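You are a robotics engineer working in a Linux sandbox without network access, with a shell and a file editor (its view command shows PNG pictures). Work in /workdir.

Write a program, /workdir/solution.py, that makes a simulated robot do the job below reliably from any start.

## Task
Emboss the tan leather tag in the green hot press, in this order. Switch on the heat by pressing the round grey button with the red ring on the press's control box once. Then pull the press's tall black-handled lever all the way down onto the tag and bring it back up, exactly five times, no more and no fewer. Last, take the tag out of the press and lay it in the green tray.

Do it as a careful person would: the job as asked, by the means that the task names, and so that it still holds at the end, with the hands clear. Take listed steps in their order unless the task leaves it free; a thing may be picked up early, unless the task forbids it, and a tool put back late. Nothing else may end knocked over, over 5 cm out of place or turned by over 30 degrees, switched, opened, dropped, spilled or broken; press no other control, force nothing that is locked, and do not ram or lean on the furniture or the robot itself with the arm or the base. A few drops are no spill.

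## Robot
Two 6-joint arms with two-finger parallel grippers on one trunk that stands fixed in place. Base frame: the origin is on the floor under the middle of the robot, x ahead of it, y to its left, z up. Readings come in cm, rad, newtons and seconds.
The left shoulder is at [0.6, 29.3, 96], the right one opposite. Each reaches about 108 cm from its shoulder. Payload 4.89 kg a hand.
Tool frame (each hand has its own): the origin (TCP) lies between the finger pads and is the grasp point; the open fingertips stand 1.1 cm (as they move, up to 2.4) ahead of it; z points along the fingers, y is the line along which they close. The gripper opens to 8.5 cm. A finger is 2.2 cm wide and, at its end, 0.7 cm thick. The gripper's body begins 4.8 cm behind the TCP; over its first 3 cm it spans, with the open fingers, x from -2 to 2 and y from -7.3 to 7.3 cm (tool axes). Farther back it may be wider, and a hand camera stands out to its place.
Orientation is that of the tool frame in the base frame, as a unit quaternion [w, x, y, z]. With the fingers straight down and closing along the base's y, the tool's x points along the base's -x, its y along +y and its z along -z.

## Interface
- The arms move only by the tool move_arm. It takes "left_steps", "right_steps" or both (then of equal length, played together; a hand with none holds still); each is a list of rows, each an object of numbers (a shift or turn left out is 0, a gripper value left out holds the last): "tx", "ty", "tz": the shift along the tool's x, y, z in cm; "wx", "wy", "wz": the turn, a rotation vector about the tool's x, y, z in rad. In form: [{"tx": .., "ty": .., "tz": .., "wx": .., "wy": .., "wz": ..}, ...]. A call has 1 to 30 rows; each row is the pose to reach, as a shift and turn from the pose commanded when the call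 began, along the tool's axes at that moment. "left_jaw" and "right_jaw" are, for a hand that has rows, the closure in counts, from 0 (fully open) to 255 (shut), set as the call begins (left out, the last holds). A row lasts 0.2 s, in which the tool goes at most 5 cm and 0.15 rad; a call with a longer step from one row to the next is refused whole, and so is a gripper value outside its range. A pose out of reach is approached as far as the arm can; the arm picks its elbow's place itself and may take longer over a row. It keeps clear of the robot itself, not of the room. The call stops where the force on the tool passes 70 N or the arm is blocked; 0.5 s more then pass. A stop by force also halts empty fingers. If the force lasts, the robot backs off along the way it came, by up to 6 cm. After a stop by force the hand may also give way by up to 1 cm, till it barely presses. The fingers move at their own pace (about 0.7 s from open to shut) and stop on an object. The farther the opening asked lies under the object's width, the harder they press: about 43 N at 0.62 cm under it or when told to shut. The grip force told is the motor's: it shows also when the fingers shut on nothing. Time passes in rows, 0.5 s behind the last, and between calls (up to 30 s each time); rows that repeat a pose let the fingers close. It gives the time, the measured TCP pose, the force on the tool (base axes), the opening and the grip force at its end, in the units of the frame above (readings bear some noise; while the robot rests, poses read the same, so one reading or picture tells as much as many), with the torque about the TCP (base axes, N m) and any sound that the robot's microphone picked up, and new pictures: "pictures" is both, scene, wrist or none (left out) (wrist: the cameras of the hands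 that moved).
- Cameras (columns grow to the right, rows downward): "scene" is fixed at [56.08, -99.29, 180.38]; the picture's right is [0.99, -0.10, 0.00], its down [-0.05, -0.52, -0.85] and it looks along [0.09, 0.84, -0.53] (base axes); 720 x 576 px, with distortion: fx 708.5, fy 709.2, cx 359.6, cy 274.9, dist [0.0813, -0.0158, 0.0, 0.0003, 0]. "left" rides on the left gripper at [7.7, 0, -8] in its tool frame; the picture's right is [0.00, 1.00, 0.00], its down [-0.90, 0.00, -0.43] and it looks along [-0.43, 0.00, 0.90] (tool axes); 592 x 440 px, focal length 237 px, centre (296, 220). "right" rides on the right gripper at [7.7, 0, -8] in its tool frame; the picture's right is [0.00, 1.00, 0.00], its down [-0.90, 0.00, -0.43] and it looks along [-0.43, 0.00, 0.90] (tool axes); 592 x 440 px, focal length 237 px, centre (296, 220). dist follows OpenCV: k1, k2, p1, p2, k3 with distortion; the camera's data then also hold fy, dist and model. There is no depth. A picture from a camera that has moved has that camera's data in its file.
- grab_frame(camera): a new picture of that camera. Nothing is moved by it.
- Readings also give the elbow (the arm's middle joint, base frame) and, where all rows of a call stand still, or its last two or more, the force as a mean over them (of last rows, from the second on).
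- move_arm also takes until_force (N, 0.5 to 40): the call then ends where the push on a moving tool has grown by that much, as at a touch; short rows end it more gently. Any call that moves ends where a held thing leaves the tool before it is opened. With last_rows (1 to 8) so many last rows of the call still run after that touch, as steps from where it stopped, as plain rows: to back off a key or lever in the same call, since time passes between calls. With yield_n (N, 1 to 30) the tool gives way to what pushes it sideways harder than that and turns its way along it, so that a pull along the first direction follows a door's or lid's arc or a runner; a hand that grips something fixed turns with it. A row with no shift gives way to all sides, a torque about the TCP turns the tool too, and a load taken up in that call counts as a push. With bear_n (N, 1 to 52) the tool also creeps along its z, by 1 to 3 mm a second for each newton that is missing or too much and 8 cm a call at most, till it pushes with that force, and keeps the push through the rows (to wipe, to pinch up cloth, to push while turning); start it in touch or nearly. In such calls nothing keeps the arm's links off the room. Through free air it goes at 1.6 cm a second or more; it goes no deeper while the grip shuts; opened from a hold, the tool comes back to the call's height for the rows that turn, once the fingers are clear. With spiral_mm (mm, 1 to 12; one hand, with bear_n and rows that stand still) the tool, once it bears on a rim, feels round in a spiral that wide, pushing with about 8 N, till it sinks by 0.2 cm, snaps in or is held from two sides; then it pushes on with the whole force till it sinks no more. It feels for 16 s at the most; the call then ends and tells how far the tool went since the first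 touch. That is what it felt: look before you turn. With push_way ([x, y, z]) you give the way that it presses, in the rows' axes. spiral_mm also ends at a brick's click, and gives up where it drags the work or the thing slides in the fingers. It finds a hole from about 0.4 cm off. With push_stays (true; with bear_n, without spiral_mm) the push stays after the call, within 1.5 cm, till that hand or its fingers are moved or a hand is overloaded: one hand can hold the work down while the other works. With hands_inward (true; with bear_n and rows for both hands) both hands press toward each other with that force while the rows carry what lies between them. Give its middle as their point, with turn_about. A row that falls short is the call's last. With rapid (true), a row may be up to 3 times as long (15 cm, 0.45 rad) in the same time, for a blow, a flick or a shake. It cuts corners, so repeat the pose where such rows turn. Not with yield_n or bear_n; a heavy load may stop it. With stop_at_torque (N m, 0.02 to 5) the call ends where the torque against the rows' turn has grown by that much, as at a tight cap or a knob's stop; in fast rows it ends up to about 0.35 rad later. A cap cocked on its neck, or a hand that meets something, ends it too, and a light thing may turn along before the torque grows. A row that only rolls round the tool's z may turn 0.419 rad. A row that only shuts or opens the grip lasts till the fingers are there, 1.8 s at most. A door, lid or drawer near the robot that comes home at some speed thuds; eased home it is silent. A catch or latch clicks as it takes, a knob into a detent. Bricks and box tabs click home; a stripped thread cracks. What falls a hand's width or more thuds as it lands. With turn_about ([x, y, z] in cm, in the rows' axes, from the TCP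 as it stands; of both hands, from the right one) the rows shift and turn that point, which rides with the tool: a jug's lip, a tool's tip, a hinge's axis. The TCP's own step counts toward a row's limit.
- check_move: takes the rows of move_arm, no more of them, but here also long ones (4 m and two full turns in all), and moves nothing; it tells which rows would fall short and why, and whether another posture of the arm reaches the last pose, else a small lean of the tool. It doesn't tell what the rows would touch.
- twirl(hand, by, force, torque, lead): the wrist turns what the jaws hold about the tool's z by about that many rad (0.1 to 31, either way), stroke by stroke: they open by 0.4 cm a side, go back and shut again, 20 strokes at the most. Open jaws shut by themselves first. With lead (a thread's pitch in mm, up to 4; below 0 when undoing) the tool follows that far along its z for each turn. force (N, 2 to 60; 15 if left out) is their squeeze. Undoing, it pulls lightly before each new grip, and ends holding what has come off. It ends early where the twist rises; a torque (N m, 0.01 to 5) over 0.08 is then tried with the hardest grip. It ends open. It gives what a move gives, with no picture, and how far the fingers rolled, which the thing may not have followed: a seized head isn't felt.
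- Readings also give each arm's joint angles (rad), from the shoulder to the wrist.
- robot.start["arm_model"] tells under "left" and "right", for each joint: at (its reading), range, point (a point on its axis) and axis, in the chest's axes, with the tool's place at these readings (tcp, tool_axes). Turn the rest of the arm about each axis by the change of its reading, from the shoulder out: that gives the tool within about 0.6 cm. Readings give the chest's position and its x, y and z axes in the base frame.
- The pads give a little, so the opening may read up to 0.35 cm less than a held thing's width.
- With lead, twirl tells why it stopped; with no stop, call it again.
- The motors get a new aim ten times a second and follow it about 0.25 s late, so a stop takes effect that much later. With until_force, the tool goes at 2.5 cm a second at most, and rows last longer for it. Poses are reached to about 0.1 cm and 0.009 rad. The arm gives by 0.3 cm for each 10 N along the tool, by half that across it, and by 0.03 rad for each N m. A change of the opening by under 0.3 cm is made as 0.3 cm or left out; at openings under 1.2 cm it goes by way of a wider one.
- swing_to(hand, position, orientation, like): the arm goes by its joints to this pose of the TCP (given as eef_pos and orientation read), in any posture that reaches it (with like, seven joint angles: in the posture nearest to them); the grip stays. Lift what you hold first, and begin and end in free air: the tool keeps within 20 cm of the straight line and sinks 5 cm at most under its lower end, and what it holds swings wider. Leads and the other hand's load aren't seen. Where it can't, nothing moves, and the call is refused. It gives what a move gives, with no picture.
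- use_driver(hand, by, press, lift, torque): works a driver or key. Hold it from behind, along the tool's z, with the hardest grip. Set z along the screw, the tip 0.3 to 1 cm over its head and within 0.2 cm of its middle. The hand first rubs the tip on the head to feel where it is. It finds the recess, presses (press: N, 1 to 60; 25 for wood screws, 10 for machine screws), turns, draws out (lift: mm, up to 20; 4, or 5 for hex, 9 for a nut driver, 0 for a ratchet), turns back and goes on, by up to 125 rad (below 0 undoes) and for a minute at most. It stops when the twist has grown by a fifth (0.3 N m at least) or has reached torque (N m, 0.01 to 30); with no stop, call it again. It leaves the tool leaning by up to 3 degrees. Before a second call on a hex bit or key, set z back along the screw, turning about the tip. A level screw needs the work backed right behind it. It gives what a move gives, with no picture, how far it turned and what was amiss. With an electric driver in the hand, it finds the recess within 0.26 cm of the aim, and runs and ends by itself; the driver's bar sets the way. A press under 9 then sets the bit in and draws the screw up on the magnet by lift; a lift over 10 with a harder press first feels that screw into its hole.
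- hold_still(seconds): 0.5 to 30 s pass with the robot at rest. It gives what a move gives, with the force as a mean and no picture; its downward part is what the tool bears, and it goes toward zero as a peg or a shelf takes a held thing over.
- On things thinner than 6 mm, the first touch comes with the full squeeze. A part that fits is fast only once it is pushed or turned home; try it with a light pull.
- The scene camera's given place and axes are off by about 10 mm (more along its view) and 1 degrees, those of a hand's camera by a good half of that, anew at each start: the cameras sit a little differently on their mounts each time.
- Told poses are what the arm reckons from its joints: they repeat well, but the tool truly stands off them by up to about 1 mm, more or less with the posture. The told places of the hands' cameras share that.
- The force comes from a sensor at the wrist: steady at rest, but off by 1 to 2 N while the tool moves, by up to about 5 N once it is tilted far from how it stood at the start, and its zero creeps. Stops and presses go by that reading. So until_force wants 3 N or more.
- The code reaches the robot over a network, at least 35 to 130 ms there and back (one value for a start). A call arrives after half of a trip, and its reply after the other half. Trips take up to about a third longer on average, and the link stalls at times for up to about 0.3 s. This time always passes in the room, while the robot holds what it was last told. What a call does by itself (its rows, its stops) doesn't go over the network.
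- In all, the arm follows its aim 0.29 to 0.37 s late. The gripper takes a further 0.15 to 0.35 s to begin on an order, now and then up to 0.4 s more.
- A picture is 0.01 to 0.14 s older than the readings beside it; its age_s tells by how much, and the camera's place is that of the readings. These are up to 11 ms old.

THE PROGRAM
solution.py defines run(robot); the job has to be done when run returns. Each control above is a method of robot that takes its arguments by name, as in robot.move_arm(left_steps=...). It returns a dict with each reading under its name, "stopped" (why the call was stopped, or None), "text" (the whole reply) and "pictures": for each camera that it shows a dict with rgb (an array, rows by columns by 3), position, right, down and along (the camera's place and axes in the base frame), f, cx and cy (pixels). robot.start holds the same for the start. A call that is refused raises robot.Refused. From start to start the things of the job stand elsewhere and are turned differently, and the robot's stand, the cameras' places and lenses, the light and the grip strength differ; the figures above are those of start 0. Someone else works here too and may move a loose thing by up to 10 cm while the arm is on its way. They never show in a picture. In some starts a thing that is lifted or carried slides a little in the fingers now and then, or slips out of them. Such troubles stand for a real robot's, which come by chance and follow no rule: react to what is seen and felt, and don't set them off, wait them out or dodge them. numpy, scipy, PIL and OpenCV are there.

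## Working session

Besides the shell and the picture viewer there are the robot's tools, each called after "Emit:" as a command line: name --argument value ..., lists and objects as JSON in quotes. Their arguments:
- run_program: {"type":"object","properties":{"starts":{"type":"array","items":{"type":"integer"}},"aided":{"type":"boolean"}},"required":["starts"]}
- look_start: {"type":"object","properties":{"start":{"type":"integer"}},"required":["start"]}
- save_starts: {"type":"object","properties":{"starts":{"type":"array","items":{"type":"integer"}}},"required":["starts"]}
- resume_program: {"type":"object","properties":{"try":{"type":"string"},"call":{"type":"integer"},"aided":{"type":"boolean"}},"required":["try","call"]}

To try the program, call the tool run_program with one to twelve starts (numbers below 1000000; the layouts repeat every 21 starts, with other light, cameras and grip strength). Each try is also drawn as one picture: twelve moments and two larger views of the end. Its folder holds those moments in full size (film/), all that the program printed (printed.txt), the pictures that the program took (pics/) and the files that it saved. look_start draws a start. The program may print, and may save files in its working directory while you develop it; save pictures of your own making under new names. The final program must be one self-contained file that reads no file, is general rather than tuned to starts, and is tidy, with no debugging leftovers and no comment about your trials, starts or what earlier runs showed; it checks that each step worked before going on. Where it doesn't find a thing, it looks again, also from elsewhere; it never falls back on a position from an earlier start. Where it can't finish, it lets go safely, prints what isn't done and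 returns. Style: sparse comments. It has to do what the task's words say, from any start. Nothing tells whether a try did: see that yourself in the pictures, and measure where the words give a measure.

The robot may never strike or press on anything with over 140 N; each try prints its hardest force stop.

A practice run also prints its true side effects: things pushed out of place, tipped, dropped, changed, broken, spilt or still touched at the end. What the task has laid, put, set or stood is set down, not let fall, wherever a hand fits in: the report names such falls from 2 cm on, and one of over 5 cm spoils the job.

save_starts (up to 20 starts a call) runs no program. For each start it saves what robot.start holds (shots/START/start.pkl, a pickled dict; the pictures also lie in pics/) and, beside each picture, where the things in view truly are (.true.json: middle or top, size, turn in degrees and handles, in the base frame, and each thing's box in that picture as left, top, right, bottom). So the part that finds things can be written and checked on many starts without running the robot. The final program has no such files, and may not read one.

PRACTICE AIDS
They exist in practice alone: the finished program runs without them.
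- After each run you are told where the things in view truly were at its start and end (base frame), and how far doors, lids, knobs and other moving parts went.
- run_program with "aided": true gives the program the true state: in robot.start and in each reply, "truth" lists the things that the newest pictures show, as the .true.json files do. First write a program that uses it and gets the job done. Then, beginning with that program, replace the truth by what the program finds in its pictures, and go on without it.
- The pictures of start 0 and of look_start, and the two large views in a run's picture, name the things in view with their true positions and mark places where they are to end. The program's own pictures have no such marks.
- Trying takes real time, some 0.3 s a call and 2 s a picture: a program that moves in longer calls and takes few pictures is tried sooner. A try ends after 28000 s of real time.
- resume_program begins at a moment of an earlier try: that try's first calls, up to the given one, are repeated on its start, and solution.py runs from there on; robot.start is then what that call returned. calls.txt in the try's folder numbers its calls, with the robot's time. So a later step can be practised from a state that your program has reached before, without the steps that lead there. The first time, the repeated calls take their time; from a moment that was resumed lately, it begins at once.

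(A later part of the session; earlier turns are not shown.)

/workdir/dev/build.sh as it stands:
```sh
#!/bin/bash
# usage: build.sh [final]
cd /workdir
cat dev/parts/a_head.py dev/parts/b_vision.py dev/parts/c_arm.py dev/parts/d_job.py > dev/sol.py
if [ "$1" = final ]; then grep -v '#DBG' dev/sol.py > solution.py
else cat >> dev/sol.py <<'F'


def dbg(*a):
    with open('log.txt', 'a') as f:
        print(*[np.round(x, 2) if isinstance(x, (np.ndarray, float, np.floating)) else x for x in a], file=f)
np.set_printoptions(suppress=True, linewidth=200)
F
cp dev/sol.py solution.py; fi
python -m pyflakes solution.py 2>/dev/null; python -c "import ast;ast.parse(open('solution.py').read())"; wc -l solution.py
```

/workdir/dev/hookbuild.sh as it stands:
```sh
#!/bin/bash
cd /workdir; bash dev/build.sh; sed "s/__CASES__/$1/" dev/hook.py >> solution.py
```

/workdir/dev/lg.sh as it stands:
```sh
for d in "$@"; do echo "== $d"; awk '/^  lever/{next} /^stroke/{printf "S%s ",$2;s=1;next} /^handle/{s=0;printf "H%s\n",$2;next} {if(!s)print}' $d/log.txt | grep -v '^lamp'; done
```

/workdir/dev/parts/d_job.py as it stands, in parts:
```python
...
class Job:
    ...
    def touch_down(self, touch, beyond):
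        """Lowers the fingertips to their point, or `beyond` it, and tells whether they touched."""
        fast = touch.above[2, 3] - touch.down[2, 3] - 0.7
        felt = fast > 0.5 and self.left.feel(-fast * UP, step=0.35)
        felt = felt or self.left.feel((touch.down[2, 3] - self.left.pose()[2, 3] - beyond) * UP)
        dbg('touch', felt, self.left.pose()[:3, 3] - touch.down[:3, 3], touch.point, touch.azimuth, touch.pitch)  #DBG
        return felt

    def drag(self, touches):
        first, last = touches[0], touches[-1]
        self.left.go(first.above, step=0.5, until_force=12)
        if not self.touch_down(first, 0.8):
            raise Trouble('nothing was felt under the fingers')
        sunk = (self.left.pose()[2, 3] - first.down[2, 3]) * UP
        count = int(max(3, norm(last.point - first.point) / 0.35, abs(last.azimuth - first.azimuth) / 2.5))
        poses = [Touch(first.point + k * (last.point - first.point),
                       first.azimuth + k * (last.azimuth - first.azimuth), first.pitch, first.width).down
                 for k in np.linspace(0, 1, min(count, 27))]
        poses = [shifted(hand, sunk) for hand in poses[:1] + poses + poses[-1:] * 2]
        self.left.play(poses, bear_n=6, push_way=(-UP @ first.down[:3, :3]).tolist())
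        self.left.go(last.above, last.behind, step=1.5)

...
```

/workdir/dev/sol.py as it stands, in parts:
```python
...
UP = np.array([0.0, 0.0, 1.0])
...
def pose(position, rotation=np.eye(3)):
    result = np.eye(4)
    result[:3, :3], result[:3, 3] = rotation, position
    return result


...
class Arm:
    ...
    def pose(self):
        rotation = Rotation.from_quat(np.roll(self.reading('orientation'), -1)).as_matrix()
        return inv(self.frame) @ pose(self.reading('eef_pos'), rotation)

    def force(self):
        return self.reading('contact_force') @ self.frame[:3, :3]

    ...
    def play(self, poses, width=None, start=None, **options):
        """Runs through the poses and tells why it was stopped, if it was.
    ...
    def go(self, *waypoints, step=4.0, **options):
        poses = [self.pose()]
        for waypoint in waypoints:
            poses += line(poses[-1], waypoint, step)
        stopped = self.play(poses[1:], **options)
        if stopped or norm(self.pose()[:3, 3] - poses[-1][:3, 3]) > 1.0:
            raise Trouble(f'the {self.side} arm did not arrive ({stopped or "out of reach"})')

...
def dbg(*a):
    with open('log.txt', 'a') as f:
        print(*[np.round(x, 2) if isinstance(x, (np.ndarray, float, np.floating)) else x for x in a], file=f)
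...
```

Emit:
run_program --starts '[43,44,47,50,51,52,53,54,55,56]' --aided true

```text
start 43: the program ran to its end; ended at 118 s after 70 calls; force stops 0; side effects: none; picture: runs/011_start43/film.png
truly, at the start (base frame, cm): press lever middle [88.8, -2.0, 116.6], turned to -0.0 degrees (shut 0.0, open 90.0); tan leather tag middle [83.3, -5.5, 78.3], turned -158.0 degrees; tray for finished tags top [74.7, 25.0, 74.8], turned -108.0 degrees
truly, at the end (base frame, cm): heat switch of the press middle [83.0, -21.5, 79.0], slid to -0.0 (shut 0.0, open 0.2); press lever middle [88.8, -2.0, 116.6], turned to -0.0 degrees (shut 0.0, open 90.0); tan leather tag middle [74.5, 24.7, 75.1], turned 161.0 degrees; tray for finished tags top [74.7, 25.0, 74.8], turned -108.0 degrees; tray for finished tags middle [74.7, 25.0, 75.7], turned -108.0 degrees; tray of blank tags middle [73.0, -44.9, 75.7], turned 0.0 degrees; heated die middle [82.0, -7.0, 91.3], slid to -0.0 (shut 0.0, open 6.9); temperature dial of the press middle [81.9, -31.5, 79.3], turned to 0.0 degrees (shut 0.0, open 270.0)
truly, parts that move: press lever turns from 0 (shut) to 90 (open) degrees: -0 at the start, -0 to -0 on the way, -0 at the end; heated die slides from 0 (shut) to 69 (open) mm: -0 at the start, -0 to -0 on the way, -0 at the end; temperature dial of the press turns from 0 (shut) to 270 (open) degrees: 0 at the start, 0 to 0 on the way, 0 at the end; heat switch of the press slides from 0 (shut) to 2 (open) mm: -0 at the start, -0 to -0 on the way, -0 at the end
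case rim -0.85
Trying again: the tag slipped from the fingers.
Done

start 44: the program ran to its end; ended at 342 s after 234 calls; force stops 0; side effects: none; picture: runs/011_start44/film.png
truly, at the start (base frame, cm): heat switch of the press middle [83.0, -21.5, 79.0], slid to -0.0 (shut 0.0, open 0.2); press lever middle [88.8, -2.0, 116.6], turned to -0.0 degrees (shut 0.0, open 90.0); tan leather tag middle [83.0, -9.5, 78.3], turned -138.0 degrees; tray for finished tags top [82.0, 31.1, 74.8], turned 126.0 degrees
truly, at the end (base frame, cm): heat switch of the press middle [83.0, -21.5, 79.0], slid to -0.0 (shut 0.0, open 0.2); press lever middle [88.8, -2.0, 116.6], turned to -0.0 degrees (shut 0.0, open 90.0); tan leather tag middle [83.7, 36.9, 75.1], turned 159.0 degrees; tray for finished tags top [83.3, 35.9, 74.8], turned 122.0 degrees; tray for finished tags middle [83.3, 35.9, 75.7], turned 122.0 degrees; tray of blank tags middle [73.0, -45.8, 75.7], turned 0.0 degrees; temperature dial of the press middle [81.9, -31.5, 79.3], turned to 0.0 degrees (shut 0.0, open 270.0); glue scale tare button middle [102.5, 73.4, 77.9], slid to -0.0 (shut 0.0, open 0.2); granite slab middle [71.0, 79.0, 77.5], turned 0.0 degrees; heated die middle [82.0, -7.0, 91.3], slid to -0.0 (shut 0.0, open 6.9)
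truly, parts that move: heat switch of the press slides from 0 (shut) to 2 (open) mm: -0 at the start, -0 to -0 on the way, -0 at the end; press lever turns from 0 (shut) to 90 (open) degrees: -0 at the start, -0 to -0 on the way, -0 at the end; heated die slides from 0 (shut) to 69 (open) mm: -0 at the start, -0 to -0 on the way, -0 at the end; temperature dial of the press turns from 0 (shut) to 270 (open) degrees: 0 at the start, 0 to 0 on the way, 0 at the end; glue scale tare button slides from 0 (shut) to 2 (open) mm: -0 at the start, -0 to -0 on the way, -0 at the end
case rim 0.91
Trying again: the tag slipped from the fingers.
FAILED the tag did not end up where it should

start 47: the program ran to its end; ended at 129 s after 74 calls; force stops 0; side effects: none; picture: runs/011_start47/film.png
truly, at the start (base frame, cm): press lever middle [88.8, -2.0, 116.6], turned to -0.0 degrees (shut 0.0, open 90.0); tan leather tag middle [82.9, -8.1, 78.3], turned 23.0 degrees; tray for finished tags top [67.2, 14.2, 74.8], turned 85.0 degrees
truly, at the end (base frame, cm): heat switch of the press middle [83.0, -21.5, 79.0], slid to -0.0 (shut 0.0, open 0.2); press lever middle [88.8, -2.0, 116.6], turned to -0.0 degrees (shut 0.0, open 90.0); tan leather tag middle [67.4, 14.0, 75.1], turned -19.0 degrees; tray for finished tags top [67.2, 14.2, 74.8], turned 85.0 degrees; tray for finished tags middle [67.2, 14.2, 75.7], turned 85.0 degrees; temperature dial of the press middle [81.9, -31.5, 79.3], turned to 0.0 degrees (shut 0.0, open 270.0); heated die middle [82.0, -7.0, 91.3], slid to -0.0 (shut 0.0, open 6.9); tray of blank tags middle [78.0, -52.0, 75.7], turned 0.0 degrees
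truly, parts that move: press lever turns from 0 (shut) to 90 (open) degrees: -0 at the start, -0 to -0 on the way, -0 at the end; heated die slides from 0 (shut) to 69 (open) mm: -0 at the start, -0 to -0 on the way, -0 at the end; temperature dial of the press turns from 0 (shut) to 270 (open) degrees: 0 at the start, 0 to 0 on the way, 0 at the end; heat switch of the press slides from 0 (shut) to 2 (open) mm: -0 at the start, -0 to -0 on the way, -0 at the end
case rim -1.09
Trying again: the tag slipped from the fingers.
Done

start 50: the program ran to its end; ended at 140 s after 84 calls; force stops 0; side effects: none; picture: runs/011_start50/film.png
truly, at the start (base frame, cm): press lever middle [88.8, -7.0, 116.6], turned to -0.0 degrees (shut 0.0, open 90.0); tan leather tag middle [83.2, -15.1, 78.3], turned 130.0 degrees; tray for finished tags top [77.5, 18.5, 74.8], turned -41.0 degrees
truly, at the end (base frame, cm): heat switch of the press middle [83.0, -26.5, 79.0], slid to -0.0 (shut 0.0, open 0.2); press lever middle [88.8, -7.0, 116.6], turned to -0.0 degrees (shut 0.0, open 90.0); tan leather tag middle [77.7, 18.6, 75.1], turned 160.0 degrees; tray for finished tags top [77.5, 18.5, 74.8], turned -41.0 degrees; tray for finished tags middle [77.5, 18.5, 75.7], turned -41.0 degrees; tray of blank tags middle [73.0, -49.6, 75.7], turned 0.0 degrees; heated die middle [82.0, -12.0, 91.3], slid to -0.0 (shut 0.0, open 6.9); temperature dial of the press middle [81.9, -36.5, 79.3], turned to 0.0 degrees (shut 0.0, open 270.0)
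truly, parts that move: press lever turns from 0 (shut) to 90 (open) degrees: -0 at the start, -0 to -0 on the way, -0 at the end; heated die slides from 0 (shut) to 69 (open) mm: -0 at the start, -0 to -0 on the way, -0 at the end; temperature dial of the press turns from 0 (shut) to 270 (open) degrees: 0 at the start, 0 to 0 on the way, 0 at the end; heat switch of the press slides from 0 (shut) to 2 (open) mm: -0 at the start, -0 to -0 on the way, -0 at the end
case base 0.47
Trying again: the tag slipped from the fingers.
Done

start 51: the program ran to its end; ended at 129 s after 76 calls; force stops 0; side effects: none; picture: runs/011_start51/film.png
truly, at the start (base frame, cm): heat switch of the press middle [83.0, -21.5, 79.0], slid to -0.0 (shut 0.0, open 0.2); press lever middle [88.8, -2.0, 116.6], turned to -0.0 degrees (shut 0.0, open 90.0); tan leather tag middle [79.5, -9.8, 78.3], turned 178.0 degrees; tray for finished tags top [75.5, 26.6, 74.8], turned 96.0 degrees
truly, at the end (base frame, cm): heat switch of the press middle [83.0, -21.5, 79.0], slid to -0.0 (shut 0.0, open 0.2); press lever middle [88.8, -2.0, 116.6], turned to -0.0 degrees (shut 0.0, open 90.0); tan leather tag middle [75.8, 26.4, 75.1], turned 160.0 degrees; tray for finished tags top [75.5, 26.6, 74.8], turned 96.0 degrees; tray for finished tags middle [75.5, 26.6, 75.7], turned 96.0 degrees; tray of blank tags middle [65.8, -52.0, 75.7], turned 0.0 degrees; heated die middle [82.0, -7.0, 91.3], slid to -0.0 (shut 0.0, open 6.9); temperature dial of the press middle [81.9, -31.5, 79.3], turned to 0.0 degrees (shut 0.0, open 270.0)
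truly, parts that move: heat switch of the press slides from 0 (shut) to 2 (open) mm: -0 at the start, -0 to -0 on the way, -0 at the end; press lever turns from 0 (shut) to 90 (open) degrees: -0 at the start, -0 to -0 on the way, -0 at the end; heated die slides from 0 (shut) to 69 (open) mm: -0 at the start, -0 to -0 on the way, -0 at the end; temperature dial of the press turns from 0 (shut) to 270 (open) degrees: 0 at the start, 0 to 0 on the way, 0 at the end
case rim -1.24
Trying again: the tag slipped from the fingers.
Done

start 52: the program ran to its end; ended at 128 s after 76 calls; force stops 0; side effects: none; picture: runs/011_start52/film.png
truly, at the start (base frame, cm): heat switch of the press middle [83.0, -16.5, 79.0], slid to -0.0 (shut 0.0, open 0.2); press lever middle [88.8, 3.0, 116.6], turned to -0.0 degrees (shut 0.0, open 90.0); tan leather tag middle [84.5, -1.4, 78.3], turned 161.0 degrees; tray for finished tags top [77.2, 30.9, 74.8], turned -163.0 degrees
truly, at the end (base frame, cm): heat switch of the press middle [83.0, -16.5, 79.0], slid to -0.0 (shut 0.0, open 0.2); press lever middle [88.8, 3.0, 116.6], turned to -0.0 degrees (shut 0.0, open 90.0); tan leather tag middle [77.3, 30.8, 75.1], turned 160.0 degrees; tray for finished tags top [77.2, 30.9, 74.8], turned -163.0 degrees; tray for finished tags middle [77.2, 30.9, 75.7], turned -163.0 degrees; tray of blank tags middle [65.2, -47.0, 75.7], turned 0.0 degrees; heated die middle [82.0, -2.0, 91.3], slid to -0.0 (shut 0.0, open 6.9); temperature dial of the press middle [81.9, -26.5, 79.3], turned to 0.0 degrees (shut 0.0, open 270.0)
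truly, parts that move: heat switch of the press slides from 0 (shut) to 2 (open) mm: -0 at the start, -0 to -0 on the way, -0 at the end; press lever turns from 0 (shut) to 90 (open) degrees: -0 at the start, -0 to -0 on the way, -0 at the end; heated die slides from 0 (shut) to 69 (open) mm: -0 at the start, -0 to -0 on the way, -0 at the end; temperature dial of the press turns from 0 (shut) to 270 (open) degrees: 0 at the start, 0 to 0 on the way, 0 at the end
case rim -1.89
Trying again: the tag slipped from the fingers.
Done

start 53: the program ran to its end; ended at 179 s after 91 calls; force stops 0; side effects: none; picture: runs/011_start53/film.png
truly, at the start (base frame, cm): heat switch of the press middle [83.0, -21.5, 79.0], slid to -0.0 (shut 0.0, open 0.2); press lever middle [88.8, -2.0, 116.6], turned to -0.0 degrees (shut 0.0, open 90.0); tan leather tag middle [79.6, -7.4, 78.3], turned 71.0 degrees; tray for finished tags top [75.4, 34.6, 74.8], turned -89.0 degrees
truly, at the end (base frame, cm): heat switch of the press middle [83.0, -21.5, 79.0], slid to -0.0 (shut 0.0, open 0.2); press lever middle [88.8, -2.0, 116.6], turned to -0.0 degrees (shut 0.0, open 90.0); tan leather tag middle [75.5, 35.0, 75.1], turned 160.0 degrees; tray for finished tags top [75.4, 34.6, 74.8], turned -89.0 degrees; tray of blank tags middle [73.0, -41.7, 75.7], turned 0.0 degrees; tray for finished tags middle [75.4, 34.6, 75.7], turned -89.0 degrees; temperature dial of the press middle [81.9, -31.5, 79.3], turned to 0.0 degrees (shut 0.0, open 270.0); heated die middle [82.0, -7.0, 91.3], slid to -0.0 (shut 0.0, open 6.9)
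truly, parts that move: heat switch of the press slides from 0 (shut) to 2 (open) mm: -0 at the start, -0 to -0 on the way, -0 at the end; press lever turns from 0 (shut) to 90 (open) degrees: -0 at the start, -0 to -0 on the way, -0 at the end; heated die slides from 0 (shut) to 69 (open) mm: -0 at the start, -0 to -0 on the way, -0 at the end; temperature dial of the press turns from 0 (shut) to 270 (open) degrees: 0 at the start, 0 to 0 on the way, 0 at the end
case base 1.64
Trying again: the tag slipped from the fingers.
Done

start 54: the program ran to its end; ended at 214 s after 119 calls; force stops 0; side effects: none; picture: runs/011_start54/film.png
truly, at the start (base frame, cm): heat switch of the press middle [83.0, -21.5, 79.0], slid to -0.0 (shut 0.0, open 0.2); press lever middle [88.8, -2.0, 116.6], turned to -0.0 degrees (shut 0.0, open 90.0); tan leather tag middle [85.1, -8.1, 78.3], turned 144.0 degrees; tray for finished tags top [87.5, 23.9, 74.8], turned -77.0 degrees
truly, at the end (base frame, cm): heat switch of the press middle [83.0, -21.5, 79.0], slid to -0.0 (shut 0.0, open 0.2); press lever middle [88.8, -2.0, 116.6], turned to -0.0 degrees (shut 0.0, open 90.0); tan leather tag middle [84.9, -8.0, 78.3], turned 144.0 degrees; tray for finished tags top [87.5, 23.9, 74.8], turned -77.0 degrees; heated die middle [82.0, -7.0, 91.3], slid to -0.0 (shut 0.0, open 6.9); temperature dial of the press middle [81.9, -31.5, 79.3], turned to 0.0 degrees (shut 0.0, open 270.0); tray for finished tags middle [87.5, 23.9, 75.7], turned -77.0 degrees; tray of blank tags middle [73.0, -48.9, 75.7], turned 0.0 degrees
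truly, parts that move: heat switch of the press slides from 0 (shut) to 2 (open) mm: -0 at the start, -0 to -0 on the way, -0 at the end; press lever turns from 0 (shut) to 90 (open) degrees: -0 at the start, -0 to -0 on the way, -0 at the end; heated die slides from 0 (shut) to 69 (open) mm: -0 at the start, -0 to -0 on the way, -0 at the end; temperature dial of the press turns from 0 (shut) to 270 (open) degrees: 0 at the start, 0 to 0 on the way, 0 at the end
case rim 0.6
FAILED the tag did not end up where it should

start 55: the program ran to its end; ended at 145 s after 82 calls; force stops 0; side effects: none; picture: runs/011_start55/film.png
truly, at the start (base frame, cm): heat switch of the press middle [83.0, -21.5, 79.0], slid to -0.0 (shut 0.0, open 0.2); press lever middle [88.8, -2.0, 116.6], turned to -0.0 degrees (shut 0.0, open 90.0); tan leather tag middle [78.8, -3.6, 78.3], turned -102.0 degrees; tray for finished tags top [76.2, 15.8, 74.8], turned 171.0 degrees
truly, at the end (base frame, cm): heat switch of the press middle [83.0, -21.5, 79.0], slid to -0.0 (shut 0.0, open 0.2); press lever middle [88.8, -2.0, 116.6], turned to -0.0 degrees (shut 0.0, open 90.0); tan leather tag middle [76.2, 15.9, 75.1], turned -20.0 degrees; tray for finished tags top [76.2, 16.0, 74.8], turned 171.0 degrees; tray for finished tags middle [76.2, 16.0, 75.7], turned 171.0 degrees; heated die middle [82.0, -7.0, 91.3], slid to -0.0 (shut 0.0, open 6.9); temperature dial of the press middle [81.9, -31.5, 79.3], turned to 0.0 degrees (shut 0.0, open 270.0); tray of blank tags middle [82.6, -52.0, 75.7], turned 0.0 degrees
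truly, parts that move: heat switch of the press slides from 0 (shut) to 2 (open) mm: -0 at the start, -0 to -0 on the way, -0 at the end; press lever turns from 0 (shut) to 90 (open) degrees: -0 at the start, -0 to -0 on the way, -0 at the end; heated die slides from 0 (shut) to 69 (open) mm: -0 at the start, -0 to -0 on the way, -0 at the end; temperature dial of the press turns from 0 (shut) to 270 (open) degrees: 0 at the start, 0 to 0 on the way, 0 at the end
case rim 0.43
Trying again: the tag slipped from the fingers.
Done

start 56: the program ran to its end; ended at 85 s after 52 calls; force stops 0; side effects: none; picture: runs/011_start56/film.png
truly, at the start (base frame, cm): heat switch of the press middle [83.0, -26.5, 79.0], slid to -0.0 (shut 0.0, open 0.2); press lever middle [88.8, -7.0, 116.6], turned to -0.0 degrees (shut 0.0, open 90.0); tan leather tag middle [79.9, -14.3, 78.3], turned -47.0 degrees; tray for finished tags top [76.6, 14.0, 74.8], turned 8.0 degrees
truly, at the end (base frame, cm): heat switch of the press middle [83.0, -26.5, 79.0], slid to -0.0 (shut 0.0, open 0.2); press lever middle [88.8, -7.0, 116.6], turned to -0.0 degrees (shut 0.0, open 90.0); tan leather tag middle [76.3, 13.9, 75.1], turned -10.0 degrees; tray for finished tags top [76.6, 14.0, 74.8], turned 8.0 degrees; tray for finished tags middle [76.6, 14.0, 75.7], turned 8.0 degrees; heated die middle [82.0, -12.0, 91.3], slid to -0.0 (shut 0.0, open 6.9); temperature dial of the press middle [81.9, -36.5, 79.3], turned to 0.0 degrees (shut 0.0, open 270.0); tray of blank tags middle [77.4, -57.0, 75.7], turned 0.0 degrees
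truly, parts that move: heat switch of the press slides from 0 (shut) to 2 (open) mm: -0 at the start, -0 to -0 on the way, -0 at the end; press lever turns from 0 (shut) to 90 (open) degrees: -0 at the start, -0 to -0 on the way, -0 at the end; heated die slides from 0 (shut) to 69 (open) mm: -0 at the start, -0 to -0 on the way, -0 at the end; temperature dial of the press turns from 0 (shut) to 270 (open) degrees: 0 at the start, 0 to 0 on the way, 0 at the end
case rim -0.55
Trying again: the left arm did not arrive (stopped in row 8 (left hand): the held thing left the tool; the commanded pose is now the measured one).
Done
```

```bash
cd /workdir && for s in 44 54 53 56; do bash dev/lg.sh runs/011_start$s | grep -v '^  tray' | grep -v 'plan time 0' | cut -c1-150 | head -44; done
```

```text
== runs/011_start44
press [81.97 -6.88 77.94  0.24] 93.83 [-0.22 -0.33  1.41  0.36  0.35 -0.3 ]
tag [ 1.04 -2.47  0.3 ] 41.89 1.0 0.0
plan drag [-0.77 -3.16  0.3 ] 0.0 27 -> [-1.56  1.14  0.3 ] -73.89
tag [ 1.02 -2.48  0.3 ] 42.01 1.0 0.0
touch True [-0.02  0.    0.23] [-0.77 -3.16  0.3 ] 0.0 27
tag [ 0.3  -0.07  0.3 ] -2.94 1.0 0.0
tag [0.24 0.1  0.3 ] -3.09 1.0 0.0
plan carry [-1.36  0.18  0.  ] 0 31 -> [-1.41 39.19 -3.15] -50
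tag [0.14 0.06 0.3 ] -3.0 1.0 0.0
touch True [-0.04  0.03  0.21] [-1.36  0.18  0.  ] 0 31
grip 4.41 19.1
DROP rim 0.91 [-0.02 28.65  1.15]
tag [ 0.9  27.62 -2.85] -43.61 1.0 0.09
inspect [-0.29 29.54 -1.81] -33.9 [-0.23  0.25  0.94] 0.12
plan time 1.03
plan drag [-1.3  31.06 -2.45] 10.0 60 -> [-0.99 36.22 -2.85] -4.42
confirm 0.9 0.0
touch True [0.03 0.04 0.84] [-1.3  31.06 -2.45] 10.0 60
tag [ 0.01 28.76 -2.85] -39.78 1.0 0.0
inspect [-0.25 29.58 -1.64] -34.18 [-0.18  0.2   0.96] 0.08
plan drag [-1.28 31.13 -2.15] 10.0 60 -> [-0.97 36.29 -2.85] -4.05
confirm 0.9 0.0
touch True [ 0.   -0.04  0.56] [-1.28 31.13 -2.15] 10.0 60
tag [ 0.06 28.88 -2.85] -39.84 1.0 0.0
inspect [-0.15 29.67 -1.71] -34.32 [-0.17  0.2   0.96] 0.08
plan drag [-1.18 31.23 -2.21] 10.0 60 -> [-0.87 36.39 -2.85] -3.87
confirm 0.89 0.0
touch True [ 0.04 -0.05  0.61] [-1.18 31.23 -2.21] 10.0 60
tag [ 0.02 28.89 -2.85] -40.03 1.0 0.0
inspect [-0.22 29.65 -1.63] -34.37 [-0.17  0.2   0.96] 0.08
plan drag [-1.25 31.2  -2.14] 0.0 60 -> [-0.95 36.36 -2.85] -13.8
confirm 0.96 0.0
touch True [ 0.06 -0.    0.49] [-1.25 31.2  -2.14] 0.0 60
tag [-0.01 28.82 -2.85] -40.92 1.0 0.0
inspect [-0.33 29.67 -1.52] -34.85 [-0.15  0.2   0.97] 0.09
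plan drag [-1.35 31.23 -2.  ] 0.0 60 -> [-1.06 36.39 -2.85] -13.18
confirm 0.96 0.0
touch True [-0.06 -0.07  0.31] [-1.35 31.23 -2.  ] 0.0 60
tag [ 0.1  29.16 -2.85] -40.76 1.0 0.0
inspect [-0.17 29.94 -1.62] -34.85 [-0.17  0.19  0.97] 0.09
plan drag [-1.2  31.5  -2.12] 0.0 60 -> [-0.9  36.65 -2.85] -13.18
confirm 0.96 0.0
touch True [ 0.07 -0.01  0.48] [-1.2  31.5  -2.12] 0.0 60
== runs/011_start54
press [81.98 -7.04 78.12 -0.13] 92.92 [-0.19  0.2   0.28  0.82  0.57  0.33]
tag [ 3.1  -1.04  0.3 ] -35.39 1.0 0.0
plan drag [ 1.23 -0.57  0.3 ] 0.0 21 -> [-1.91  0.29  0.3 ] 7.0
tag [ 3.06 -1.1   0.3 ] -35.35 1.0 0.0
touch True [0.   0.04 0.12] [ 1.23 -0.57  0.3 ] 0.0 21
tag [ 3.03 -1.1   0.3 ] -35.27 1.0 0.0
plan drag [ 1.56 -0.06  0.3 ] 0.0 21 -> [-1.56  0.9   0.3 ] 6.84
tag [ 3.03 -1.05  0.3 ] -35.23 1.0 0.0
touch True [-0.   -0.03  0.15] [ 1.56 -0.06  0.3 ] 0.0 21
tag [ 3.01 -1.08  0.3 ] -35.18 1.0 0.0
plan drag [ 1.54 -0.04  0.3 ] 0.0 21 -> [-1.56  0.9   0.3 ] 6.73
tag [ 3.1 -1.1  0.3] -35.12 0.99 0.0
touch True [ 0.05 -0.04  0.11] [ 1.54 -0.04  0.3 ] 0.0 21
tag [ 2.88 -1.13  0.3 ] -35.36 1.0 0.0
plan drag [ 1.74 -1.18  0.3 ] 0.0 21 -> [-1.13 -0.16  0.3 ] 6.96
tag [ 2.97 -1.09  0.3 ] -35.37 0.99 0.0
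touch True [-0.04  0.    0.12] [ 1.74 -1.18  0.3 ] 0.0 21
tag [ 2.9  -1.14  0.3 ] -35.32 1.0 0.0
plan drag [ 1.76 -1.19  0.3 ] 0.0 21 -> [-1.13 -0.16  0.3 ] 6.91
tag [ 3.04 -1.11  0.3 ] -35.24 0.99 0.0
touch True [ 0.02 -0.04  0.11] [ 1.76 -1.19  0.3 ] 0.0 21
tag [ 2.96 -1.13  0.3 ] -35.33 1.0 0.0
plan drag [ 1.49 -0.09  0.3 ] 0.0 21 -> [-1.56  0.9   0.3 ] 6.92
tag [ 3.03 -1.11  0.3 ] -35.29 1.0 0.0
touch True [ 0.02 -0.06  0.12] [ 1.49 -0.09  0.3 ] 0.0 21
tag [ 2.97 -1.07  0.3 ] -35.38 1.0 0.0
plan drag [ 1.5  -0.03  0.3 ] 0.0 21 -> [-1.56  0.9   0.3 ] 6.99
tag [ 2.99 -1.09  0.3 ] -35.28 1.0 0.0
touch True [0.01 0.01 0.11] [ 1.5  -0.03  0.3 ] 0.0 21
tag [ 2.95 -1.11  0.3 ] -35.33 1.0 0.0
plan drag [ 1.48 -0.07  0.3 ] 0.0 21 -> [-1.56  0.9   0.3 ] 6.92
tag [ 3.01 -1.1   0.3 ] -35.37 1.0 0.0
touch True [0.02 0.01 0.13] [ 1.48 -0.07  0.3 ] 0.0 21
tag [ 2.95 -1.1   0.3 ] -35.29 1.0 0.0
plan drag [ 1.48 -0.06  0.3 ] 0.0 21 -> [-1.56  0.9   0.3 ] 6.87
tag [ 3.01 -1.07  0.3 ] -35.29 1.0 0.0
touch True [0.09 0.02 0.1 ] [ 1.48 -0.06  0.3 ] 0.0 21
tag [ 2.87 -1.07  0.3 ] -35.24 1.0 0.0
plan drag [ 1.73 -1.12  0.3 ] 0.0 21 -> [-1.13 -0.16  0.3 ] 6.8
tag [ 2.97 -1.12  0.3 ] -35.21 0.98 0.0
touch True [-0.01 -0.1   0.11] [ 1.73 -1.12  0.3 ] 0.0 21
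tag [ 2.85 -1.07  0.3 ] -35.64 1.0 0.0
plan drag [ 1.71 -1.12  0.3 ] 0.0 21 -> [-1.13 -0.16  0.3 ] 7.33
== runs/011_start53
press [82.02 -7.   78.07  0.08] 97.5 [ 0.26 -0.16  0.1  -0.05 -0.17  0.56]
tag [-2.33 -0.43  0.3 ] 71.37 1.0 0.0
plan time 1.35
plan drag [-2.7   0.64  0.3 ] -60.0 27 -> [-1.1   0.31  0.3 ] 11.48
tag [-2.43 -0.5   0.3 ] 71.46 1.0 0.0
touch True [-0.01  0.04  0.03] [-2.7   0.64  0.3 ] -60.0 27
tag [-0.45 -0.37  0.3 ] -79.0 1.0 0.0
plan drag [-0.79  1.4   0.3 ] -70.0 27 -> [-1.56  0.9   0.3 ] -6.37
tag [-0.66 -0.49  0.3 ] -78.8 1.0 0.0
touch True [-0.02 -0.01  0.05] [-0.79  1.4   0.3 ] -70.0 27
tag [-0.67 -0.73  0.3 ] -60.58 1.0 0.0
plan drag [-1.11  0.06  0.3 ] -30.0 27 -> [-0.78  0.45  0.3 ] 9.71
tag [-0.77 -0.76  0.3 ] -60.25 1.0 0.0
touch True [ 0.02 -0.06  0.02] [-1.11  0.06  0.3 ] -30.0 27
tag [-0.36 -0.22  0.3 ] -49.42 1.0 0.0
plan drag [-0.36 -0.22  0.3 ] -20.0 27 -> [0.  0.  0.3] 5.22
tag [-0.38 -0.33  0.3 ] -49.41 1.0 0.0
touch True [-0.06 -0.01  0.04] [-0.36 -0.22  0.3 ] -20.0 27
tag [-0.03 -0.07  0.3 ] -43.16 1.0 0.0
tag [-0.09 -0.09  0.3 ] -43.56 1.0 0.0
plan carry [-1.83  1.56  0.  ] 180 27 -> [-7.9  42.   -3.15] 0
tag [-0.15 -0.1   0.3 ] -43.41 1.0 0.0
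touch True [0.05 0.05 0.05] [-1.83  1.56  0.  ] 180 27
grip 4.39 18.5
DROP base 1.64 [-1.47 12.22  1.11]
tag [-0.56 14.21 -3.3 ] 4.2 0.85 0.0
plan drag [-0.56 14.21 -3.3 ] -20.0 45 -> [ 0.44 15.95 -3.3 ] -51.43
tag [-0.66 14.07 -3.3 ] 4.85 0.92 0.05
touch True [ 0.06 -0.07  0.05] [-0.56 14.21 -3.3 ] -20.0 45
tag [ 0.02 15.76 -3.3 ] -11.43 0.92 0.05
plan carry [-0.76 15.92 -3.6 ] 180 60 -> [-7.25 42.27 -3.15] -20
tag [ 0.09 15.81 -3.3 ] -11.38 0.99 0.0
touch True [-0.01 -0.    0.05] [-0.76 15.92 -3.6 ] 180 60
grip 4.39 19.0
touch True [-0.04  0.    0.2 ] [-7.25 42.27 -3.15] -20 60
tag [-6.53 41.92 -2.85] -19.89 1.0 0.0
== runs/011_start56
press [ 81.86 -12.01  78.11   0.  ] 98.08 [ 0.53  0.37  0.71 -0.34 -0.51 -1.22]
tag [ 0.28 -0.36  0.3 ] -44.4 1.0 0.0
tag [ 0.24 -0.35  0.3 ] -44.33 1.0 0.0
plan carry [-1.47  1.33  0.  ] 180 27 -> [-6.51 25.74 -3.15] 10
tag [ 0.33 -0.32  0.3 ] -44.2 1.0 0.0
touch True [ 0.07 -0.    0.04] [-1.47  1.33  0.  ] 180 27
grip 4.42 18.8
DROP rim -0.55 [-2.28 17.22  1.01]
tag [-0.51  4.93  0.3 ] -34.29 1.0 0.0
plan carry [-1.18  5.38  0.  ] 180 35 -> [-6.42 26.03 -3.15] -10
tag [-0.5   4.91  0.3 ] -34.08 1.0 0.0
touch True [0.05 0.01 0.08] [-1.18  5.38  0.  ] 180 35
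grip 4.42 17.1
touch True [-0.02 -0.02  0.16] [-6.42 26.03 -3.15] -10 35
tag [-5.66 25.89 -2.85] -10.05 1.0 0.0
```

```bash
cd /workdir && python - <<'E'
D='dev/parts/d_job.py';s=open(D).read()
s=s.replace('''        self.left.go(first.above, step=0.5, until_force=12)
        if not self.touch_down(first, 0.8):
''','''        self.left.go(first.above, step=0.5, until_force=12)
        self.left.play([self.left.pose()] * 3)
        offset = self.left.force()[2]
        if not self.touch_down(first, 0.8):
''')
s=s.replace('''        self.left.play(poses, bear_n=6, push_way=(-UP @ first.down[:3, :3]).tolist())
''','''        self.left.play(poses, bear_n=max(1.0, 7.0 + offset), push_way=(-UP @ first.down[:3, :3]).tolist())
        dbg('dragged', offset, self.left.force(), self.left.pose()[:3, 3] - poses[-1][:3, 3])  #DBG
''')
open(D,'w').write(s)
E
bash dev/hookbuild.sh "[('rim',0,1)]"
```

```text
1055 solution.py
```

Emit:
run_program --starts '[54,53]' --aided true

```text
start 54: the program ran to its end; ended at 104 s after 63 calls; force stops 0; side effects: none; picture: runs/012_start54/film.png
truly, at the start (base frame, cm): heat switch of the press middle [83.0, -21.5, 79.0], slid to -0.0 (shut 0.0, open 0.2); press lever middle [88.8, -2.0, 116.6], turned to -0.0 degrees (shut 0.0, open 90.0); tan leather tag middle [85.1, -8.1, 78.3], turned 144.0 degrees; tray for finished tags top [87.5, 23.9, 74.8], turned -77.0 degrees
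truly, at the end (base frame, cm): heat switch of the press middle [83.0, -21.5, 79.0], slid to -0.0 (shut 0.0, open 0.2); press lever middle [88.8, -2.0, 116.6], turned to -0.0 degrees (shut 0.0, open 90.0); tan leather tag middle [86.3, 19.9, 75.1], turned -170.0 degrees; tray for finished tags top [87.5, 23.9, 74.8], turned -77.0 degrees; tray of blank tags middle [73.0, -48.9, 75.7], turned 0.0 degrees; heated die middle [82.0, -7.0, 91.3], slid to -0.0 (shut 0.0, open 6.9); temperature dial of the press middle [81.9, -31.5, 79.3], turned to 0.0 degrees (shut 0.0, open 270.0); tray for finished tags middle [87.5, 23.9, 75.7], turned -77.0 degrees
truly, parts that move: heat switch of the press slides from 0 (shut) to 2 (open) mm: -0 at the start, -0 to -0 on the way, -0 at the end; press lever turns from 0 (shut) to 90 (open) degrees: -0 at the start, -0 to -0 on the way, -0 at the end; heated die slides from 0 (shut) to 69 (open) mm: -0 at the start, -0 to -0 on the way, -0 at the end; temperature dial of the press turns from 0 (shut) to 270 (open) degrees: 0 at the start, 0 to 0 on the way, 0 at the end
case rim 0.67
Trying again: the tag slipped from the fingers.
Done

start 53: the program ran to its end; ended at 157 s after 89 calls; force stops 0; side effects: none; picture: runs/012_start53/film.png
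truly, at the start (base frame, cm): heat switch of the press middle [83.0, -21.5, 79.0], slid to -0.0 (shut 0.0, open 0.2); press lever middle [88.8, -2.0, 116.6], turned to -0.0 degrees (shut 0.0, open 90.0); tan leather tag middle [79.6, -7.4, 78.3], turned 71.0 degrees; tray for finished tags top [75.4, 34.6, 74.8], turned -89.0 degrees
truly, at the end (base frame, cm): heat switch of the press middle [83.0, -21.5, 79.0], slid to -0.0 (shut 0.0, open 0.2); press lever middle [88.8, -2.0, 116.6], turned to -0.0 degrees (shut 0.0, open 90.0); tan leather tag middle [75.7, 31.7, 75.1], turned 169.0 degrees; tray for finished tags top [75.4, 34.6, 74.8], turned -89.0 degrees; tray of blank tags middle [73.0, -41.7, 75.7], turned 0.0 degrees; tray for finished tags middle [75.4, 34.6, 75.7], turned -89.0 degrees; heated die middle [82.0, -7.0, 91.3], slid to -0.0 (shut 0.0, open 6.9); temperature dial of the press middle [81.9, -31.5, 79.3], turned to 0.0 degrees (shut 0.0, open 270.0)
truly, parts that move: heat switch of the press slides from 0 (shut) to 2 (open) mm: -0 at the start, -0 to -0 on the way, -0 at the end; press lever turns from 0 (shut) to 90 (open) degrees: -0 at the start, -0 to -0 on the way, -0 at the end; heated die slides from 0 (shut) to 69 (open) mm: -0 at the start, -0 to -0 on the way, -0 at the end; temperature dial of the press turns from 0 (shut) to 270 (open) degrees: 0 at the start, 0 to 0 on the way, 0 at the end
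case rim 0.94
Trying again: the tag slipped from the fingers.
Done
```

```bash
cd /workdir && for s in 54 53; do bash dev/lg.sh runs/012_start$s | grep -v '^  tray' | grep -v 'plan time 0' | cut -c1-150 | head -30; done
```

```text
== runs/012_start54
press [81.97 -7.07 78.12 -0.07] 93.58 [-0.13  0.22  0.27  0.87  0.54  0.32]
tag [ 3.12 -1.09  0.3 ] -35.42 1.0 0.0
plan drag [ 1.25 -0.62  0.3 ] 0.0 21 -> [-1.91  0.29  0.3 ] 7.04
tag [ 3.08 -1.1   0.3 ] -35.36 1.0 0.0
touch True [ 0.03 -0.03  0.1 ] [ 1.25 -0.62  0.3 ] 0.0 21
dragged 7.5 [ 0.9 -4.  16. ] [ 0.04 -0.   -0.04]
tag [-0.2   0.11  0.3 ] -28.43 1.0 0.0
tag [-0.1   0.16  0.3 ] -28.7 1.0 0.0
plan carry [-1.5   0.93  0.  ] 180 27 -> [ 3.34 30.47 -3.15] 10
tag [-0.07  0.17  0.3 ] -28.81 1.0 0.0
touch True [ 0.01 -0.04  0.12] [-1.5   0.93  0.  ] 180 27
grip 4.4 22.4
DROP rim 0.67 [ 3.66 22.32  1.06]
tag [ 2.72 23.96 -2.85] 11.9 0.65 0.28
inspect [ 2.93 23.95 -3.13] 9.88 [0.03 0.   1.  ] 0.06
plan time 1.0
plan drag [ 2.93 23.95 -3.13] -30.0 45 -> [ 4.68 26.98 -2.85] -30.0
confirm 0.95 0.05
touch True [0.08 0.   0.34] [ 2.93 23.95 -3.13] -30.0 45
dragged 3.7 [-1.39 -4.7   9.8 ] [-0.01  0.01 -0.3 ]
tag [ 4.34 26.93 -2.85] 9.93 0.93 0.06
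== runs/012_start53
press [82.01 -6.98 78.09  0.08] 95.58 [ 0.18 -0.16  0.09 -0.09 -0.18  0.54]
tag [-2.32 -0.43  0.3 ] 71.3 1.0 0.0
plan time 1.29
plan drag [-2.69  0.64  0.3 ] -60.0 27 -> [-1.1   0.31  0.3 ] 11.55
tag [-2.33 -0.46  0.3 ] 71.57 1.0 0.0
touch True [0.02 0.   0.03] [-2.69  0.64  0.3 ] -60.0 27
dragged -4.0 [ 2.2 -3.3  2.5] [ 0.04 -0.01  0.  ]
tag [-0.54 -0.34  0.3 ] -77.6 1.0 0.0
plan drag [-0.92  1.41  0.3 ] -60.0 27 -> [-1.56  0.9   0.3 ] 1.81
tag [-0.66 -0.44  0.3 ] -77.5 0.97 0.0
touch True [-0.01  0.06  0.01] [-0.92  1.41  0.3 ] -60.0 27
dragged -4.0 [ 2.49 -3.7   4.3 ] [-0.02 -0.03  0.  ]
tag [-0.31 -0.65  0.3 ] -52.63 1.0 0.0
plan drag [-0.31 -0.65  0.3 ] -20.0 27 -> [0.  0.  0.3] 9.39
tag [-0.34 -0.68  0.3 ] -52.36 1.0 0.0
touch True [0.02 0.05 0.01] [-0.31 -0.65  0.3 ] -20.0 27
dragged -1.2 [ 2.5 -2.7  6.1] [ 0.03 -0.08  0.02]
tag [-0.22 -0.15  0.3 ] -43.23 0.99 0.01
plan drag [-0.22 -0.15  0.3 ] -10.0 27 -> [0.  0.  0.3] 7.18
tag [-0.28 -0.19  0.3 ] -43.37 1.0 0.0
touch True [-0.   -0.09  0.04] [-0.22 -0.15  0.3 ] -10.0 27
dragged -0.4 [ 2.89 -3.8   6.5 ] [ 0.03  0.01 -0.02]
tag [-0.09  0.02  0.3 ] -37.7 1.0 0.0
tag [-0.12  0.01  0.3 ] -37.58 1.0 0.0
plan carry [-2.02  1.48  0.  ] 180 27 -> [-7.9  42.   -3.15] 0
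tag [-0.2 -0.   0.3] -37.88 1.0 0.0
touch True [ 0.02 -0.04  0.  ] [-2.02  1.48  0.  ] 180 27
grip 4.39 18.5
DROP rim 0.94 [-4.42 34.35  0.98]
```

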